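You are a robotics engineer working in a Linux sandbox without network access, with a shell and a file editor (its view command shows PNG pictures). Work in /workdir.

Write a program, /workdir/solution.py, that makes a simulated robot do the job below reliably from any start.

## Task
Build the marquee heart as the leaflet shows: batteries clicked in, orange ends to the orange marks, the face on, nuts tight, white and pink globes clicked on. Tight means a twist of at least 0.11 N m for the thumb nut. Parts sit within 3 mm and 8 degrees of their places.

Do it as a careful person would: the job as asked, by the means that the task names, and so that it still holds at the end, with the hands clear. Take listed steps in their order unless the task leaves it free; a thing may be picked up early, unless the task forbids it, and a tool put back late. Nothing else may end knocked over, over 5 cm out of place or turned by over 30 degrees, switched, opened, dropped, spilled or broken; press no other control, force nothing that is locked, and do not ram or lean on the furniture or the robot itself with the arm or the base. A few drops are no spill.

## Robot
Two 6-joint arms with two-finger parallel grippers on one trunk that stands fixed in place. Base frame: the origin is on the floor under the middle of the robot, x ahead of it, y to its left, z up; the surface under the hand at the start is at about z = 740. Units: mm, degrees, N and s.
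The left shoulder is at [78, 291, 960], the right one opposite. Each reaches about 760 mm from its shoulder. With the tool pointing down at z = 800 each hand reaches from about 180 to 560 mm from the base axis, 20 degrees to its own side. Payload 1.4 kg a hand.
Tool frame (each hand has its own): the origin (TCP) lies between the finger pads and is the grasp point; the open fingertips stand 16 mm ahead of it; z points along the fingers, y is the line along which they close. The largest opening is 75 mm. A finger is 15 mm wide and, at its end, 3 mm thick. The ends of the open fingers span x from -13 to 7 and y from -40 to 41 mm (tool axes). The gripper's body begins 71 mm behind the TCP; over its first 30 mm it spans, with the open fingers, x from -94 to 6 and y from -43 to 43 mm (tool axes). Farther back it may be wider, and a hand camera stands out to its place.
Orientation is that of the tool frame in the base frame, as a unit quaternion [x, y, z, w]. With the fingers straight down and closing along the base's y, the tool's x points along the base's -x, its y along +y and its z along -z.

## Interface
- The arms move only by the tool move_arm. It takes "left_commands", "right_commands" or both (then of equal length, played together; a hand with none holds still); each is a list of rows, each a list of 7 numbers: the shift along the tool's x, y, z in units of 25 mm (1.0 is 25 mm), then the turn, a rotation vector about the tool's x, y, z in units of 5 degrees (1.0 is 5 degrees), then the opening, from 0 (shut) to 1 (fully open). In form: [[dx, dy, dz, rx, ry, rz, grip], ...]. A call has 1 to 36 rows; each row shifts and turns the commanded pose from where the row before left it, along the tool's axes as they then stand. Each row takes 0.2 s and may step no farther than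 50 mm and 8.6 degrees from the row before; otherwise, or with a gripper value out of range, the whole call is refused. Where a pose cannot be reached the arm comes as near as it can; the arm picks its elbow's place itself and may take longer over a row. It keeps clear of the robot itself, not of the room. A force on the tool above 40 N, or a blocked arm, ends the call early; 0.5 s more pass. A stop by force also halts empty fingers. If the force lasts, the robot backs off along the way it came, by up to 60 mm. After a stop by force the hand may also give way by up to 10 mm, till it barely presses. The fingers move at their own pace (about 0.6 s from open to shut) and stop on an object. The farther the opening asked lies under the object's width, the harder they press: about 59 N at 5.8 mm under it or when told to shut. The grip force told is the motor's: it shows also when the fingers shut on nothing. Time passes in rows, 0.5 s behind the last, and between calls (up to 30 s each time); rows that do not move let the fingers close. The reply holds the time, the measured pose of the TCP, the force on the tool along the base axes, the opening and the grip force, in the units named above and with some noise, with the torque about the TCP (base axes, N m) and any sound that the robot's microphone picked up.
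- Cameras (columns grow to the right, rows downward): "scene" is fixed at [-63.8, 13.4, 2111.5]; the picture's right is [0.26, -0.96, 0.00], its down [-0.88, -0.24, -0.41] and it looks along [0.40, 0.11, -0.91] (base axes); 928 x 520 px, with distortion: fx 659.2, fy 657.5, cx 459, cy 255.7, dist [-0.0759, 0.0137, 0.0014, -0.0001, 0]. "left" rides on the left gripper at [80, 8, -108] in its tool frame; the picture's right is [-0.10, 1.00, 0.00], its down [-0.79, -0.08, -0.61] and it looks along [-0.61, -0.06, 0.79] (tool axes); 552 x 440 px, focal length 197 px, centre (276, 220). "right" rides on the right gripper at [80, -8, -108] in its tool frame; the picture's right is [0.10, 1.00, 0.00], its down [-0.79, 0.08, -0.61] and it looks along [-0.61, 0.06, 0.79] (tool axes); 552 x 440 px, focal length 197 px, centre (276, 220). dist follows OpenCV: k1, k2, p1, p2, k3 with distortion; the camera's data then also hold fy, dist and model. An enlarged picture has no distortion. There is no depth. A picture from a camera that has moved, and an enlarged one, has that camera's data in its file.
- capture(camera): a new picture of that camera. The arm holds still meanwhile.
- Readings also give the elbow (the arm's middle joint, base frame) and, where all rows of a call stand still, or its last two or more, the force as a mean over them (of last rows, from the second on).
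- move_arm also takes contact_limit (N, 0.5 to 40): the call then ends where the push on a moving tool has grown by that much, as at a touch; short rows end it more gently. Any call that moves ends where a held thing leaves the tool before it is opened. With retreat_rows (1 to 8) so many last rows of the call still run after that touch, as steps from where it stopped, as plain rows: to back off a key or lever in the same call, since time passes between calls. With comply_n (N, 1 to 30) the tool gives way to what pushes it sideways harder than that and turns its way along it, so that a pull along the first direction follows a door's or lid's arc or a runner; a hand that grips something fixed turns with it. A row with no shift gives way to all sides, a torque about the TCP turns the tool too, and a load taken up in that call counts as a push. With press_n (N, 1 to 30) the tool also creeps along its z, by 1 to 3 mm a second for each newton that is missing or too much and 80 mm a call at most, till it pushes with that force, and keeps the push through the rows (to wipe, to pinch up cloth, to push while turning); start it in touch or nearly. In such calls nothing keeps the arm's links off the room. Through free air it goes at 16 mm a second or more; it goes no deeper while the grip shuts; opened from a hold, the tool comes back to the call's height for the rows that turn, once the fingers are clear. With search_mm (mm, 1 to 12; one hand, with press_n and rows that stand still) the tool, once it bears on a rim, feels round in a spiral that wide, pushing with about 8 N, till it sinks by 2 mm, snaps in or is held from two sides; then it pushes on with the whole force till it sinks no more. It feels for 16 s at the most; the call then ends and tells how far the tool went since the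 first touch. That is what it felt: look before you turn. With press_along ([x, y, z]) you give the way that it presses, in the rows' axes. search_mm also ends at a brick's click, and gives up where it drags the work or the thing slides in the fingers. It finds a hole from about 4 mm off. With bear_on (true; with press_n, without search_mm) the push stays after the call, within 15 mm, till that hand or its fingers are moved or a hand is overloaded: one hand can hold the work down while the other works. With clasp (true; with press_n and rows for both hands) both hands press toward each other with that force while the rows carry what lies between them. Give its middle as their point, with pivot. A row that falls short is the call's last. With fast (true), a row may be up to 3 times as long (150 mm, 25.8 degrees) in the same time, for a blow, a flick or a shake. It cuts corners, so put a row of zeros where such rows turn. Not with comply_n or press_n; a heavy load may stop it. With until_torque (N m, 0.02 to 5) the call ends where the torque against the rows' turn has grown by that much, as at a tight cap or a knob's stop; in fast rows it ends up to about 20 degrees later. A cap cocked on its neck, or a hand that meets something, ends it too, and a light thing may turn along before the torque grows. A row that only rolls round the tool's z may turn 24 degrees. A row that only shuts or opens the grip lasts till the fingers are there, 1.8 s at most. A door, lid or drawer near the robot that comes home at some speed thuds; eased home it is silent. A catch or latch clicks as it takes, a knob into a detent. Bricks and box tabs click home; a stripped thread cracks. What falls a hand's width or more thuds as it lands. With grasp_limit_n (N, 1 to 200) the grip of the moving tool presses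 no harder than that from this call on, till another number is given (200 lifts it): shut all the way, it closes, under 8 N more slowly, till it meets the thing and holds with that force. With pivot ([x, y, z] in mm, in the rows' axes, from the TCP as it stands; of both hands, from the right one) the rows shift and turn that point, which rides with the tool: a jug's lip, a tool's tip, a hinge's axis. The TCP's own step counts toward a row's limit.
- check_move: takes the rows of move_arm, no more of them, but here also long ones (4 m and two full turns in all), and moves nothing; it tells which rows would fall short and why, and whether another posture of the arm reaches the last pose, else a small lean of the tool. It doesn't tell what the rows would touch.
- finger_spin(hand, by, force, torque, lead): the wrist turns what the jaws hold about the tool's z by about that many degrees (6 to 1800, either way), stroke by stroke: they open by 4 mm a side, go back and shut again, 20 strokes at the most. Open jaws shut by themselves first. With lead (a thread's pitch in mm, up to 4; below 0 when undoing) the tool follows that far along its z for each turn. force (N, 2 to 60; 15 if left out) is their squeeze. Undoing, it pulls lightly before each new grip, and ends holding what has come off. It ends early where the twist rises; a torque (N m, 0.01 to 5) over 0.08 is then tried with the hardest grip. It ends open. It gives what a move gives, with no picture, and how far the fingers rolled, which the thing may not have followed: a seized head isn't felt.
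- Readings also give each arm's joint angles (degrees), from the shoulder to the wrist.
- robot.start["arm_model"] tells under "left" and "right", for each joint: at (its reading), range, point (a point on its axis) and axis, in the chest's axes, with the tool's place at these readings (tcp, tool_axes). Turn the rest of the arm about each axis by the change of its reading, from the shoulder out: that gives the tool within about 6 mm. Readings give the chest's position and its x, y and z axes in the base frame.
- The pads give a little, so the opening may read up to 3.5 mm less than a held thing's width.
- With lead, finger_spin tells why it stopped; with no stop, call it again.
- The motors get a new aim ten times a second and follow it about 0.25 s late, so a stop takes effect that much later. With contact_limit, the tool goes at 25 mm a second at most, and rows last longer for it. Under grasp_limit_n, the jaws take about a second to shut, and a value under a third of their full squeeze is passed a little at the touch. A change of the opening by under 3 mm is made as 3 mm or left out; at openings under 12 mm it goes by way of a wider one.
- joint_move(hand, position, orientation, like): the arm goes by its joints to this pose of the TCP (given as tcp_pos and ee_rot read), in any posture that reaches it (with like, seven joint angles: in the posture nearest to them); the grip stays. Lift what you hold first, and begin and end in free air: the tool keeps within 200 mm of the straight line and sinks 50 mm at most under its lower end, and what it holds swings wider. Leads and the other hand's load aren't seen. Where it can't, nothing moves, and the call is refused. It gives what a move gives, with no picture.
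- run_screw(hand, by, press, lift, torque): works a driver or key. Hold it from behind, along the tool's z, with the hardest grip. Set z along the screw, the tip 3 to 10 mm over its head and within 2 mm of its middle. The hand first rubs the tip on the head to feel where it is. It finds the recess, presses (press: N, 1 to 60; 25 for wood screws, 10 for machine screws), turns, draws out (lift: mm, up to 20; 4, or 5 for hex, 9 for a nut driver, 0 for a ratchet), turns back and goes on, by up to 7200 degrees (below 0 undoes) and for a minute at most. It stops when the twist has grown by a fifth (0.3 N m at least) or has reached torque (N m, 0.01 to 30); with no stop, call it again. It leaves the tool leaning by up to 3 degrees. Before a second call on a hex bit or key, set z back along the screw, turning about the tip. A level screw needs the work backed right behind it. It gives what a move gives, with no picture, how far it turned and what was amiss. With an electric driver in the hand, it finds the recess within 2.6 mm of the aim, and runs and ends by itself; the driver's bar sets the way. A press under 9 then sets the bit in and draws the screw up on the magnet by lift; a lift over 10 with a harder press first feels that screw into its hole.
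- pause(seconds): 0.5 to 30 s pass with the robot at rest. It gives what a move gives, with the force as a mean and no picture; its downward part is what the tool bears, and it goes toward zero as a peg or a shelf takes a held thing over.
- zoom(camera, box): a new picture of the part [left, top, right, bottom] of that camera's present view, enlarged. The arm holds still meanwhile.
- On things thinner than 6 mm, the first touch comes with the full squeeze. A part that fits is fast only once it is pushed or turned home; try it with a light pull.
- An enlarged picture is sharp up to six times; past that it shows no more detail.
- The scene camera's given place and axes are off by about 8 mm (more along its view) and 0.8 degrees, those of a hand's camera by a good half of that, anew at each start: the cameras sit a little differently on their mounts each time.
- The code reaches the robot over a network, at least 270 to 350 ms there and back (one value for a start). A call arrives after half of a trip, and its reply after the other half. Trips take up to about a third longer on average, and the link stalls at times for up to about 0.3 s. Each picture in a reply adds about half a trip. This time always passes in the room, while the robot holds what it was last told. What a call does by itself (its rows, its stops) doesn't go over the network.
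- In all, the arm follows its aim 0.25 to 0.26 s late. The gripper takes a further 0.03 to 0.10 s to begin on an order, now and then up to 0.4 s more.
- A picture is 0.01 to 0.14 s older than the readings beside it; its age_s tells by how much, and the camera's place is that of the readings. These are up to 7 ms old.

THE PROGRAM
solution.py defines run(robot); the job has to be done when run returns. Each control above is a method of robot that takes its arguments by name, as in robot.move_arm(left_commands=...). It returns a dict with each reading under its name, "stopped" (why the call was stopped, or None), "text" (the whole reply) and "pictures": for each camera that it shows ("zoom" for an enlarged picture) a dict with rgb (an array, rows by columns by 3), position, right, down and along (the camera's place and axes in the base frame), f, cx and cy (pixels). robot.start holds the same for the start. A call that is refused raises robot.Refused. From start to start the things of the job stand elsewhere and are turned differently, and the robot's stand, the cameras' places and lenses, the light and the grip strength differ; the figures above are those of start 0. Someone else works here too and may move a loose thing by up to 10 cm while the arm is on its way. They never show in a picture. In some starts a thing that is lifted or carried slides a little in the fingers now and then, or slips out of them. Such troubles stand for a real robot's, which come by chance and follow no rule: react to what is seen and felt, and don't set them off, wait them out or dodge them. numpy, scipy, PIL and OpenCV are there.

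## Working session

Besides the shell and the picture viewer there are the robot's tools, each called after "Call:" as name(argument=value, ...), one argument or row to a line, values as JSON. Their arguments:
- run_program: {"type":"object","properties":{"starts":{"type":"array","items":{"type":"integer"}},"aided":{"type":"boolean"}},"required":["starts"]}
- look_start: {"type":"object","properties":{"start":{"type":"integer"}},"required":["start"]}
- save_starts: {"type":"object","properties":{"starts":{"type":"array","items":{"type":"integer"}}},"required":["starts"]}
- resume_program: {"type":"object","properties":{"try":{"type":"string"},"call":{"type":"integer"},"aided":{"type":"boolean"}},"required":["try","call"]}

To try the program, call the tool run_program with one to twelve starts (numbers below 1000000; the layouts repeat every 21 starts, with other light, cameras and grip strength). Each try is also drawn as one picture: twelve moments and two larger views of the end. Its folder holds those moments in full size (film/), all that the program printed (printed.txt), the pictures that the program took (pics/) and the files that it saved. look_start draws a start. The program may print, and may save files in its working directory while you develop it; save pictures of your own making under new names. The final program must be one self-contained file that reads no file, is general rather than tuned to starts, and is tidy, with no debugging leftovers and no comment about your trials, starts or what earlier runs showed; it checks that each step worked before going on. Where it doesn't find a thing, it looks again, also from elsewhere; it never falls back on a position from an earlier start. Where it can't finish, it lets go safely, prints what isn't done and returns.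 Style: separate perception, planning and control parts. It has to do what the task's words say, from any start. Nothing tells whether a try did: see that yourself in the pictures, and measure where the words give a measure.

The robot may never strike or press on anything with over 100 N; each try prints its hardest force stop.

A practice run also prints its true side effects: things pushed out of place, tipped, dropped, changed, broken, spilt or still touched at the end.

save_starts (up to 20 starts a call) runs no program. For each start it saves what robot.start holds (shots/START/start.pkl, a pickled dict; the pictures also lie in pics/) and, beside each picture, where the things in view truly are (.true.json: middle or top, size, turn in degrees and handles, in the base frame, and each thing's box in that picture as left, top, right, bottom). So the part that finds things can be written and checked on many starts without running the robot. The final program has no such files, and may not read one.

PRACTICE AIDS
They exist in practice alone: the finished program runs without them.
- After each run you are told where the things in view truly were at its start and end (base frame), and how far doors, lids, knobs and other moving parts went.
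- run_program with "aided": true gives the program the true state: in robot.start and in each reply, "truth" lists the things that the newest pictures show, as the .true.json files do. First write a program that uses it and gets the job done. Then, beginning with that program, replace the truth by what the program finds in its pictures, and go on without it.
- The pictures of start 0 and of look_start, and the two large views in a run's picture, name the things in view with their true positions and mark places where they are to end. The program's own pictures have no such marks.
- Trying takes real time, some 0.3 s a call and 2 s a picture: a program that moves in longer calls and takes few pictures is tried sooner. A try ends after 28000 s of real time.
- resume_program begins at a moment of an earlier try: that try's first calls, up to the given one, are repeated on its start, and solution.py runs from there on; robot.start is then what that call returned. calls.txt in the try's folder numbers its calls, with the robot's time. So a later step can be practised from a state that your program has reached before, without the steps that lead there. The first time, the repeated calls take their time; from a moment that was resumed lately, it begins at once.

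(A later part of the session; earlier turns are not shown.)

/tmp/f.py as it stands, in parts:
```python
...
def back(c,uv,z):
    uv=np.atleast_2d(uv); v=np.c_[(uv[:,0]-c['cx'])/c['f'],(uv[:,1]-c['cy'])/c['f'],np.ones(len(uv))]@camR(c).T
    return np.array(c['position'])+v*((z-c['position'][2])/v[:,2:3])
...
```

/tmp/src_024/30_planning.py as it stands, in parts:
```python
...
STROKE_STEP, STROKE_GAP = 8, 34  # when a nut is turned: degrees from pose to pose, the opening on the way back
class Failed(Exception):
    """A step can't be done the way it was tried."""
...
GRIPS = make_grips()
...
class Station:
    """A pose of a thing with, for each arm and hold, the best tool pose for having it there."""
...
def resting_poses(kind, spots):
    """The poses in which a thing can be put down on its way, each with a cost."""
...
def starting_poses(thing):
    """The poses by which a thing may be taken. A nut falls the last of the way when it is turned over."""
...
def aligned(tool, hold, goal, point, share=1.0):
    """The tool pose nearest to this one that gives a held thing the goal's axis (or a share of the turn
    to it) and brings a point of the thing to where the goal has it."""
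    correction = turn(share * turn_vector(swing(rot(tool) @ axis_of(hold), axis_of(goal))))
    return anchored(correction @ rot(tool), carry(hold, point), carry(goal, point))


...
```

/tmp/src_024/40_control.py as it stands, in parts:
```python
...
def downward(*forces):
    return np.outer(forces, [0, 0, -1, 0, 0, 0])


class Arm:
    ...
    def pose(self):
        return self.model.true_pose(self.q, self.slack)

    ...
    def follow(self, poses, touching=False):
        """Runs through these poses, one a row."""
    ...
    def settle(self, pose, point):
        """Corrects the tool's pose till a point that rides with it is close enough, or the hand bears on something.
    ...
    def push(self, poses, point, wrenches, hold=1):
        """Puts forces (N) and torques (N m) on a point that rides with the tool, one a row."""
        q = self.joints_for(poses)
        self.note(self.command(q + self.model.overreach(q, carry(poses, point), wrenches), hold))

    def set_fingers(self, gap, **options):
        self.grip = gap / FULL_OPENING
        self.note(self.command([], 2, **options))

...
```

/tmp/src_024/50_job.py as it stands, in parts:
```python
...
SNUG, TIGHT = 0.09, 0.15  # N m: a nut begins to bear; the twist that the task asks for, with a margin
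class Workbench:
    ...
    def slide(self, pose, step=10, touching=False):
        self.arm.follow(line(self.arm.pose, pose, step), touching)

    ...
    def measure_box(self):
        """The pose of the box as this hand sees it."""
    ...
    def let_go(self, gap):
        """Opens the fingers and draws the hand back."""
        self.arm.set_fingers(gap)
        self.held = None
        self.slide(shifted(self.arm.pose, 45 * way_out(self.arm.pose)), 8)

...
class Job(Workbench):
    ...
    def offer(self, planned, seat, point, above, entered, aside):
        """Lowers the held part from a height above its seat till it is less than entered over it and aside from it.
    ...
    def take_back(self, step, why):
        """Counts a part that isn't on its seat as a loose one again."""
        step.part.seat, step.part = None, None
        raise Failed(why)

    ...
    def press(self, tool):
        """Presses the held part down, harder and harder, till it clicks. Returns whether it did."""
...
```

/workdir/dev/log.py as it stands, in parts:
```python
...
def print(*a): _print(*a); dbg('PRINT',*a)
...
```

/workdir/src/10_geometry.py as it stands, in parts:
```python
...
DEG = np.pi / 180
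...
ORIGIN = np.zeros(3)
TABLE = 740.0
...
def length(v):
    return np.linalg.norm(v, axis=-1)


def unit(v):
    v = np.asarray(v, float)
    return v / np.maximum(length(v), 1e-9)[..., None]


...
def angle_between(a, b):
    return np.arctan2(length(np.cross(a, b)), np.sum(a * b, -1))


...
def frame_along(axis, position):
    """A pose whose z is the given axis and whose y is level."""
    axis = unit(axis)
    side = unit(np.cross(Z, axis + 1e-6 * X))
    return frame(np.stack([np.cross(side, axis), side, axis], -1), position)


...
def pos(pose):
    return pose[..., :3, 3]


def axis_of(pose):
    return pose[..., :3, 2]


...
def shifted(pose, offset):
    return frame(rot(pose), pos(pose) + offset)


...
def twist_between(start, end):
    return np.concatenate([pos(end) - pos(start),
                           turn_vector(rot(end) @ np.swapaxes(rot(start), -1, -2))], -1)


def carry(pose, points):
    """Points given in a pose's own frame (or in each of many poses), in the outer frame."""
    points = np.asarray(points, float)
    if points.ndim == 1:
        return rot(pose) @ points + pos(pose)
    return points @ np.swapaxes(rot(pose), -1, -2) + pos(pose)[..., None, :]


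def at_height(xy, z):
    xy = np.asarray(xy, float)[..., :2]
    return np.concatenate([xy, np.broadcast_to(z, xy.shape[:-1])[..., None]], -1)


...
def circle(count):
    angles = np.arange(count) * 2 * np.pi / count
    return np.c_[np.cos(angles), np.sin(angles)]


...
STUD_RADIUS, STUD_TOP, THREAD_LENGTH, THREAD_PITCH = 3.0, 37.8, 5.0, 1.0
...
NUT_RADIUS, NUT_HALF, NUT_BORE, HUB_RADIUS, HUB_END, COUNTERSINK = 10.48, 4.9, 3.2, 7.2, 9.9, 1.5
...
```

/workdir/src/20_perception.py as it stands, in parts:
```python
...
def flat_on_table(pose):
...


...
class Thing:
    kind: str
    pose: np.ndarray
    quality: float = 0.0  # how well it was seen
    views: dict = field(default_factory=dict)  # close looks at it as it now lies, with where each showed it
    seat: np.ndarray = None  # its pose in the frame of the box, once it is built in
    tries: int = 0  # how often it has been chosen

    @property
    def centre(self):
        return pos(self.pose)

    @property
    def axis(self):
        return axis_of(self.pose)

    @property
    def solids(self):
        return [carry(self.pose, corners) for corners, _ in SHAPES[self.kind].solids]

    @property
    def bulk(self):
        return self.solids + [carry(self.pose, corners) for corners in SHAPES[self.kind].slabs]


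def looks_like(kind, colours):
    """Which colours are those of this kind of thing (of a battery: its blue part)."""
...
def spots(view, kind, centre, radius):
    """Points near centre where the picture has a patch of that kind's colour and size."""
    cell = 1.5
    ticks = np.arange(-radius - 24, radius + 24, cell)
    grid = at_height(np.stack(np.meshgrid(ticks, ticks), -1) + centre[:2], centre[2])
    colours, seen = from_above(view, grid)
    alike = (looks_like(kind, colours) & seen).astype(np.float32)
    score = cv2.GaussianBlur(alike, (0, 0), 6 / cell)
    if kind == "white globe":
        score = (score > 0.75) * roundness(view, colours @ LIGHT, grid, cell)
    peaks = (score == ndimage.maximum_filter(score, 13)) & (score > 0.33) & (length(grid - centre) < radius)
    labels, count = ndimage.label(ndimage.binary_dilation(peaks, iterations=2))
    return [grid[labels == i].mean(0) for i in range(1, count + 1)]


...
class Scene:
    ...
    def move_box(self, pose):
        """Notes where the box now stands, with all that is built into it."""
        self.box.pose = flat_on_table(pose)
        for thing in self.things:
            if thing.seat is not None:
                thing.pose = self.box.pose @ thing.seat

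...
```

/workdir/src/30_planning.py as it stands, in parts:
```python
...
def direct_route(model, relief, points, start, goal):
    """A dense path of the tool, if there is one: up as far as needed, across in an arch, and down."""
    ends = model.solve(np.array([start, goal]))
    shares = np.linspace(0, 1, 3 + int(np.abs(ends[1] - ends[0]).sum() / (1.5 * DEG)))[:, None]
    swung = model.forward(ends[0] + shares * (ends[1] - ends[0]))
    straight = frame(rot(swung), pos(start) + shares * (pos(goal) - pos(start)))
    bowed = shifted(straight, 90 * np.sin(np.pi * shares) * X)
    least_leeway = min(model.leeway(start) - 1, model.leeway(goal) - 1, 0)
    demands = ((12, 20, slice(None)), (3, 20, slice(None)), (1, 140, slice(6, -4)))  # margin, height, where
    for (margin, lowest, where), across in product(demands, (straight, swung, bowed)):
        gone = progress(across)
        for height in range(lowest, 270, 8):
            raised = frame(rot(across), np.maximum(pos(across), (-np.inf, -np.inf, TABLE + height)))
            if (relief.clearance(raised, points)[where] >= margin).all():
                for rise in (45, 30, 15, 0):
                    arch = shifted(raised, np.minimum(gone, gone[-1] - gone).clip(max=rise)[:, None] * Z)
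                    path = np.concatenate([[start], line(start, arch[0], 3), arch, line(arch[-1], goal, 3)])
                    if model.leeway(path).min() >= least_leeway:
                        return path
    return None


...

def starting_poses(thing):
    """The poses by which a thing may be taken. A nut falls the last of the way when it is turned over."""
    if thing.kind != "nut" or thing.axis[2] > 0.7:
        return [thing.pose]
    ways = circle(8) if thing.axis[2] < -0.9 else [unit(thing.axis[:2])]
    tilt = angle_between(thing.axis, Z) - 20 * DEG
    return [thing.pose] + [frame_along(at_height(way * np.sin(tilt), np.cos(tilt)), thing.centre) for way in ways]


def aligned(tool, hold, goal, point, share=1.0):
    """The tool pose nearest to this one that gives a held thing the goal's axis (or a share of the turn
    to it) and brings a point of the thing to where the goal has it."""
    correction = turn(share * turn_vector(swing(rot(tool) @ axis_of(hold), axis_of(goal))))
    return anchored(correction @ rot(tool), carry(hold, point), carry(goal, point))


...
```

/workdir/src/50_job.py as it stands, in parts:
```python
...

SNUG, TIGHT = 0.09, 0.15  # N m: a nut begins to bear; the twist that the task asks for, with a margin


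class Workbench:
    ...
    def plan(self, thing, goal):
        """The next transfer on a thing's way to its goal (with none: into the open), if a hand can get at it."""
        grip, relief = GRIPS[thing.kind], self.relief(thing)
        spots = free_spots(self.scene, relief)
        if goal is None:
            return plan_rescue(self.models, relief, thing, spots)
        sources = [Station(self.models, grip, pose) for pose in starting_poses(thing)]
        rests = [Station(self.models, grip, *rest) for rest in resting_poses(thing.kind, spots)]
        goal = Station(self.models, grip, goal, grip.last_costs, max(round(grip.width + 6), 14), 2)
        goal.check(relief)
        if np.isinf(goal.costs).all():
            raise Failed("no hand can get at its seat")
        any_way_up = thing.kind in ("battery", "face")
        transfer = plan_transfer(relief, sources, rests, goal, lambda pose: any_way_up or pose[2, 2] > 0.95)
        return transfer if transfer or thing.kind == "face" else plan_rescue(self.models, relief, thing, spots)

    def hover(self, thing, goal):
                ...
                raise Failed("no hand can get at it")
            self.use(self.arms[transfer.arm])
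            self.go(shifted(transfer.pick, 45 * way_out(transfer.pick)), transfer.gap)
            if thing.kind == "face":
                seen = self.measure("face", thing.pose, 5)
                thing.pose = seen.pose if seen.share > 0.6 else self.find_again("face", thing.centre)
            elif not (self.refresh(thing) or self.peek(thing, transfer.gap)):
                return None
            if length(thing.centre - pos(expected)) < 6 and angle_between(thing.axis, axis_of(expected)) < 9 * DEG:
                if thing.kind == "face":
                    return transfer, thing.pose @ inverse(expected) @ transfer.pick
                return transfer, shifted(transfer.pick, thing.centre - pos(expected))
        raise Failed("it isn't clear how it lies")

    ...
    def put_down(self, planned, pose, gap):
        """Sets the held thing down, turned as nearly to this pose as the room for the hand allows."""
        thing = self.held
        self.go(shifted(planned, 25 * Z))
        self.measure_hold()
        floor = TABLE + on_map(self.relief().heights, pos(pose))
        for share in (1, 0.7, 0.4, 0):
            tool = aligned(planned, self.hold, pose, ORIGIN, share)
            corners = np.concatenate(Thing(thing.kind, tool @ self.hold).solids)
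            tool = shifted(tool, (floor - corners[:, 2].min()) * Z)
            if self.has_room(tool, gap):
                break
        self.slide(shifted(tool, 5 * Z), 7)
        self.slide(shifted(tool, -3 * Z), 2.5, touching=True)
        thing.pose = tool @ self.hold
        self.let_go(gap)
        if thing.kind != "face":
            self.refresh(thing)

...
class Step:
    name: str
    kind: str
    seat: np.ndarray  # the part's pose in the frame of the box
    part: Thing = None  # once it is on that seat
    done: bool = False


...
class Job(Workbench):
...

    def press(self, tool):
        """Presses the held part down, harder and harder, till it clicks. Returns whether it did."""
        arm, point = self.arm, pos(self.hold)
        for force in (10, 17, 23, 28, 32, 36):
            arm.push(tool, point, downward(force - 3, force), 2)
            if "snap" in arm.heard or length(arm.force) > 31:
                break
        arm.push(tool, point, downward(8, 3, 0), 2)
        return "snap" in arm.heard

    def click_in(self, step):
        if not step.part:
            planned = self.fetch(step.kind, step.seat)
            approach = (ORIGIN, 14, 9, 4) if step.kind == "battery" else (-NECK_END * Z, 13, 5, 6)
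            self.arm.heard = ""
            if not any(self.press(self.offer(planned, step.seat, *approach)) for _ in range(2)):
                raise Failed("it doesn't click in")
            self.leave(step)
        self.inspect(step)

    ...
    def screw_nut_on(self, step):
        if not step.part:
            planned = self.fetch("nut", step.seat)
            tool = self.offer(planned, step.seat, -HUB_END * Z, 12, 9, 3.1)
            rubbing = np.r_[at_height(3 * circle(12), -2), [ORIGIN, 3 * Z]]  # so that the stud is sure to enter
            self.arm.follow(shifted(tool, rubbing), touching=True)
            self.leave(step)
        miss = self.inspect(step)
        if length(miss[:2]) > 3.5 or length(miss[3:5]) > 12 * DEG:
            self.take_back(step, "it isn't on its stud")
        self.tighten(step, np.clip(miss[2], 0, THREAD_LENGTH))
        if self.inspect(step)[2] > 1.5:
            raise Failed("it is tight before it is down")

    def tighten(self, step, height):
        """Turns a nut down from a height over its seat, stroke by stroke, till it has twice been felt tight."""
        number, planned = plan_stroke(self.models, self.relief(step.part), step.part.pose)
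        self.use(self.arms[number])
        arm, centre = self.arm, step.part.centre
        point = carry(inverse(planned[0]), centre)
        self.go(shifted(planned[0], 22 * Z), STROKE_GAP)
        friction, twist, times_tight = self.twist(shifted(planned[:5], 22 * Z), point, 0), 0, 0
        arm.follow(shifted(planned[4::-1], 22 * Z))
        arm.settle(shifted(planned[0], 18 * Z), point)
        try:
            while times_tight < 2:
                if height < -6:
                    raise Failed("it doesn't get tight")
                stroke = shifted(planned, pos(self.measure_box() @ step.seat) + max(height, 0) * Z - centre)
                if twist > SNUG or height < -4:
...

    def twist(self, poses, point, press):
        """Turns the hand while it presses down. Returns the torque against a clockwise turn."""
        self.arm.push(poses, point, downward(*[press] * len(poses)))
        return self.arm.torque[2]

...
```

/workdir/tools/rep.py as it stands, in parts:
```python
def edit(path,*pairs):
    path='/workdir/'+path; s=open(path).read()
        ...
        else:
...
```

```bash
cd /workdir && python - <<'E'
import sys; sys.path.insert(0,'/workdir/tools'); from rep import *
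edit(J,'''SNUG, TIGHT = 0.09, 0.15  # N m: a nut begins to bear; the twist that the task asks for, with a margin
''','''SNUG = 0.09  # N m: a nut begins to bear
TIGHT = 0.15  # the twist that the task asks for, with a margin
FIRM = 0.24  # more than the friction of the wrist and of the thread can add up to
''',
('''        friction, twist, times_tight = self.twist(''','''    def twist(self, poses'''),
'''        friction = self.twist(shifted(planned[:5], 22 * Z), point, 0)
        arm.follow(shifted(planned[4::-1], 22 * Z))
        arm.settle(shifted(planned[0], 18 * Z), point)
        box, twist, times_tight = self.measure_box(), 0, 0
        try:
            while times_tight < 2:
                if height < -6:
                    raise Failed("it doesn't get tight")
                stroke = shifted(planned, pos(box @ step.seat) + max(height, 0) * Z - centre)
                if twist > SNUG or height < -3:
                    turns, torque = self.turn_nut(stroke[:6], point, 45, 12, 1, friction + FIRM)
                elif height < 1:
                    turns, torque = self.turn_nut(stroke, point, 28, 8, 7, friction + SNUG)
                else:
                    turns, torque = self.turn_nut(stroke, point, 14, 5, len(stroke), friction + SNUG)
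                before, box = box, self.measure_box()
                height, twist = height - THREAD_PITCH * turns, torque - friction
                must_be_down = height < -3 or twist_between(before, box)[5] < -3 * DEG
                times_tight += twist > (TIGHT if must_be_down else FIRM)
        finally:
            self.let_go(STROKE_GAP)

    def turn_nut(self, stroke, point, squeeze, press, rows, enough):
        """One stroke there and back. The torque is felt every so many rows, and the stroke ends when it is enough.

        Returns the turns made and the highest torque.
        """
        arm, torque = self.arm, -np.inf
        self.slide(stroke[0], 4, touching=True)
        arm.set_fingers(0, grasp_limit_n=squeeze)
        if abs(arm.opening - 2 * NUT_RADIUS) > 3.5:
            raise Failed("it isn't between the fingers")
        for piece in np.split(np.arange(len(stroke)), range(max(rows, 3), len(stroke), rows)):
            torque, last = max(torque, self.twist(stroke[piece], point, press)), piece[-1]
            if torque > enough:
                break
        arm.push(stroke[last], point, downward(2, 0))
        arm.set_fingers(STROKE_GAP)
        arm.follow(stroke[last::-1])
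        return (last - 1.5) * STROKE_STEP / 360, torque

''',
'''            tool = self.offer(planned, step.seat, -HUB_END * Z, 12, 9, 3.1)
            rubbing = np.r_[at_height(3 * circle(12), -2), [ORIGIN, 3 * Z]]  # so that the stud is sure to enter
            self.arm.follow(shifted(tool, rubbing), touching=True)
''','''            self.offer(planned, step.seat, -HUB_END * Z, 12, 9, 3.1)
''',
'''        if length(miss[:2]) > 3.5 or length(miss[3:5]) > 12 * DEG:
            self.take_back(step, "it isn't on its stud")''',
'''        if length(miss[:2]) > 3.5 or miss[2] < -2.5 or length(miss[3:5]) > 12 * DEG:
            self.take_back(step, "it isn't on its stud, hub down")''',
'''        rests = [Station(self.models, grip, *rest) for rest in resting_poses(thing.kind, spots)]
''','''        rests = [Station(self.models, grip, pose, cost) for pose, cost in resting_poses(thing.kind, spots)
                 if not any(alike(pose, used, 30, 20) for used in thing.rests)]
''',
'''            if length(thing.centre - pos(expected)) < 6 and angle_between(thing.axis, axis_of(expected)) < 9 * DEG:''',
'''            if alike(thing.pose, expected, 6, 9):''',
'''        thing.pose = tool @ self.hold
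        self.let_go(gap)''','''        thing.pose, thing.rests = tool @ self.hold, (*thing.rests[-2:], pose)
        self.let_go(gap)''',
'''    def press(self, tool):
        """Presses the held part down, harder and harder, till it clicks. Returns whether it did."""
        arm, point = self.arm, pos(self.hold)
        for force in (10, 17, 23, 28, 32, 36):
''','''    def press(self, step, tool):
        """Presses the held part down, harder and harder, till it clicks. Returns whether it did."""
        arm, point = self.arm, pos(self.hold)
        step.presses += 1
        for force in (10, 17, 23, 28, 32, 36)[:(5 + step.presses) // 2]:
''',
'self.press(self.offer(planned','self.press(step, self.offer(planned',
'''    done: bool = False
''','''    presses: int = 0
    done: bool = False
''')
edit(G,'''def carry(pose, points):''','''def alike(a, b, distance, degrees):
    """Whether two poses have nearly the same place and axis."""
    return length(pos(a) - pos(b)) < distance and angle_between(axis_of(a), axis_of(b)) < degrees * DEG


def carry(pose, points):''')
edit(PE,'''    tries: int = 0  # how often it has been chosen
''','''    tries: int = 0  # how often it has been chosen
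    rests: tuple = ()  # the poses in which it was lately put down
''','''    alike = (looks_like(kind, colours) & seen).astype(np.float32)
    score = cv2.GaussianBlur(alike, (0, 0), 6 / cell)''','''    score = cv2.GaussianBlur(np.float32(looks_like(kind, colours) & seen), (0, 0), 6 / cell)''',
'''        self.box.pose = flat_on_table(pose)
''','''        propped_up = angle_between(axis_of(pose), Z) > 1.2 * DEG and pose[2, 3] > TABLE + 1.5
        self.box.pose = pose if propped_up else flat_on_table(pose)
''')
edit(PL,('''def starting_poses(thing):''','''def aligned('''),'''def starting_poses(thing):
    """The poses by which a thing may be taken. A nut or a globe that is stood up may fall the last of the way."""
    if thing.kind in ("battery", "face") or thing.axis[2] > 0.7:
        return [thing.pose]
    ways = circle(8) if thing.axis[2] < -0.9 else [unit(thing.axis[:2])]
    tilt = angle_between(thing.axis, Z) - (20 if thing.kind == "nut" else 8) * DEG
    return [thing.pose] + [frame_along(at_height(way * np.sin(tilt), np.cos(tilt)), thing.centre) for way in ways]


''',
'''    least_leeway = min(model.leeway(start) - 1, model.leeway(goal) - 1, 0)
    demands = ((12, 20, slice(None)), (3, 20, slice(None)), (1, 140, slice(6, -4)))  # margin, height, where
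    for (margin, lowest, where), across in product(demands, (straight, swung, bowed)):
''','''    leeway_at_ends = min(model.leeway(start), model.leeway(goal))
    demands = ((12, 2, 20, slice(None)), (3, 0, 20, slice(None)), (1, 0, 140, slice(6, -4)))
    for (margin, leeway, lowest, where), across in product(demands, (straight, swung, bowed)):
''','>= least_leeway:','>= min(leeway_at_ends - 1, leeway):')
E
grep -n "def twist\|def aligned\|def turn_nut" src/*.py; cat > /tmp/t14.py <<'E'
exec(open('/workdir/dev/load.py').read())
for h,l in zip(GRIPS['battery'].holds,np.arange(-30,31,7.5)):
    a=axis_of(h)[[0,2]]; a=a*np.sign(a[0]); dn=np.array([-a[1],a[0]])
    zs=np.linspace(16,0,33); P=np.r_[np.c_[np.full(33,5.8),zs],np.c_[-4.5-.85*(16-zs),zs],np.c_[np.linspace(-4.5,5.8,20),np.full(20,16)]]-pos(h)[[0,2]]
    al,de=P@a,P@dn; k=de>-4.1; print(l,np.degrees(np.arcsin(-a[1])).round(),pos(h),al[k].min().round(1),al[k].max().round(1),de.max().round(1))
E
python /tmp/t14.py; python tools/batt.py 024 | grep -o "lean.\{42\}" | awk '{print}' | sort -k2 -n | sed 's/or.\{2\}//' | awk '{printf "%s ; ", $0}'
```

```text
src/10_geometry.py:108:def twist_between(start, end):
src/30_planning.py:356:def aligned(tool, hold, goal, point, share=1.0):
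src/50_job.py:544:    def turn_nut(self, stroke, point, squeeze, press, rows, enough):
src/50_job.py:563:    def twist(self, poses, point, press):
-30.0 -30.0 [-6.82  0.   10.62] -15.1 13.6 3.5
-22.5 -22.0 [-5.64  0.   11.61] -11.9 12.2 3.6
-15.0 -15.0 [-4.3   0.   12.18] -10.5 10.7 3.7
-7.5 -7.0 [-2.92  0.   12.31] -9.8 9.1 3.9
0.0 0.0 [-1.6  0.  12. ] -9.7 7.4 4.0
7.5 8.0 [-0.25  0.   12.72] -8.9 6.6 4.0
15.0 15.0 [ 1.21  0.   13.01] -8.8 5.7 4.1
22.5 23.0 [ 2.68  0.   12.84] -9.1 4.9 4.1
30.0 30.0 [ 4.05  0.   12.22] -9.8 4.4 4.2
lean   3  back -4.8 front  9.8 dep 2.0 oz  ; lean   9  back -4.0 front  8.7 dep 0.5 oz  ; lean   9  back -6.0 front  7.4 dep 1.8 oz  ; lean   9  back -8.3 front  7.7 dep 5.1 oz  ; lean  17  back -7.5 front  6.7 dep 3.9 oz  ; lean  19  back -5.4 front  8.2 dep 3.1 oz  ; lean  21  back -7.7 front  7.0 dep 4.9 oz  ; lean  22  back -9.2 front  3.3 dep 1.7 oz  ; lean  23  back -9.5 front  5.3 dep 5.0 oz  ; lean  24  back -7.6 front  7.7 dep 5.8 oz  ; lean  24  back -7.7 front  7.7 dep 5.9 oz  ; lean  24  back -7.8 front  6.4 dep 4.3 oz  ; lean  24  back -8.0 front  5.6 dep 3.6 oz  ; lean  24  back -8.3 front  5.5 dep 3.9 oz  ; lean  24  back -8.5 front  6.9 dep 5.9 oz  ; lean  24  back -8.6 front  6.9 dep 6.0 oz  ; lean  24  back -8.8 front  6.7 dep 6.3 oz  ; lean  24  back -8.9 front  6.6 dep 6.2 oz  ; lean  24  back -9.2 front  5.0 dep 4.2 oz  ; lean  24  back -9.2 front  5.3 dep 4.6 oz  ; lean  25  back -8.2 front  5.7 dep 3.8 oz  ; lean  25  back -8.5 front  6.1 dep 5.0 oz  ; lean  29  back -9.7 front  4.2 dep 4.1 oz  ; lean  29  back -9.7 front  5.1 dep 5.1 oz  ; lean  29  back -9.8 front  5.1 dep 5.2 oz  ; lean  31  back -8.9 front  6.6 dep 6.0 oz  ; lean  32  back -9.2 front  5.4 dep 4.6 oz  ; 
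```

```bash
cd /workdir && wc -l src/* && cat tools/build.sh
```

```text
   344 src/10_geometry.py
   679 src/20_perception.py
   417 src/30_planning.py
   143 src/40_control.py
   599 src/50_job.py
  2182 total
#!/bin/bash
# build.sh [dev files...]  -> solution.py (src only when no argument is given)
cd /workdir
python - "$@" <<'P'
import sys,glob
parts=[open(f).read().strip('\n') for f in sorted(glob.glob('src/*.py'))+sys.argv[1:]]
open('solution.py','w').write('\n\n\n'.join(parts)+'\n')
compile(open('solution.py').read(),'solution.py','exec')
P
```

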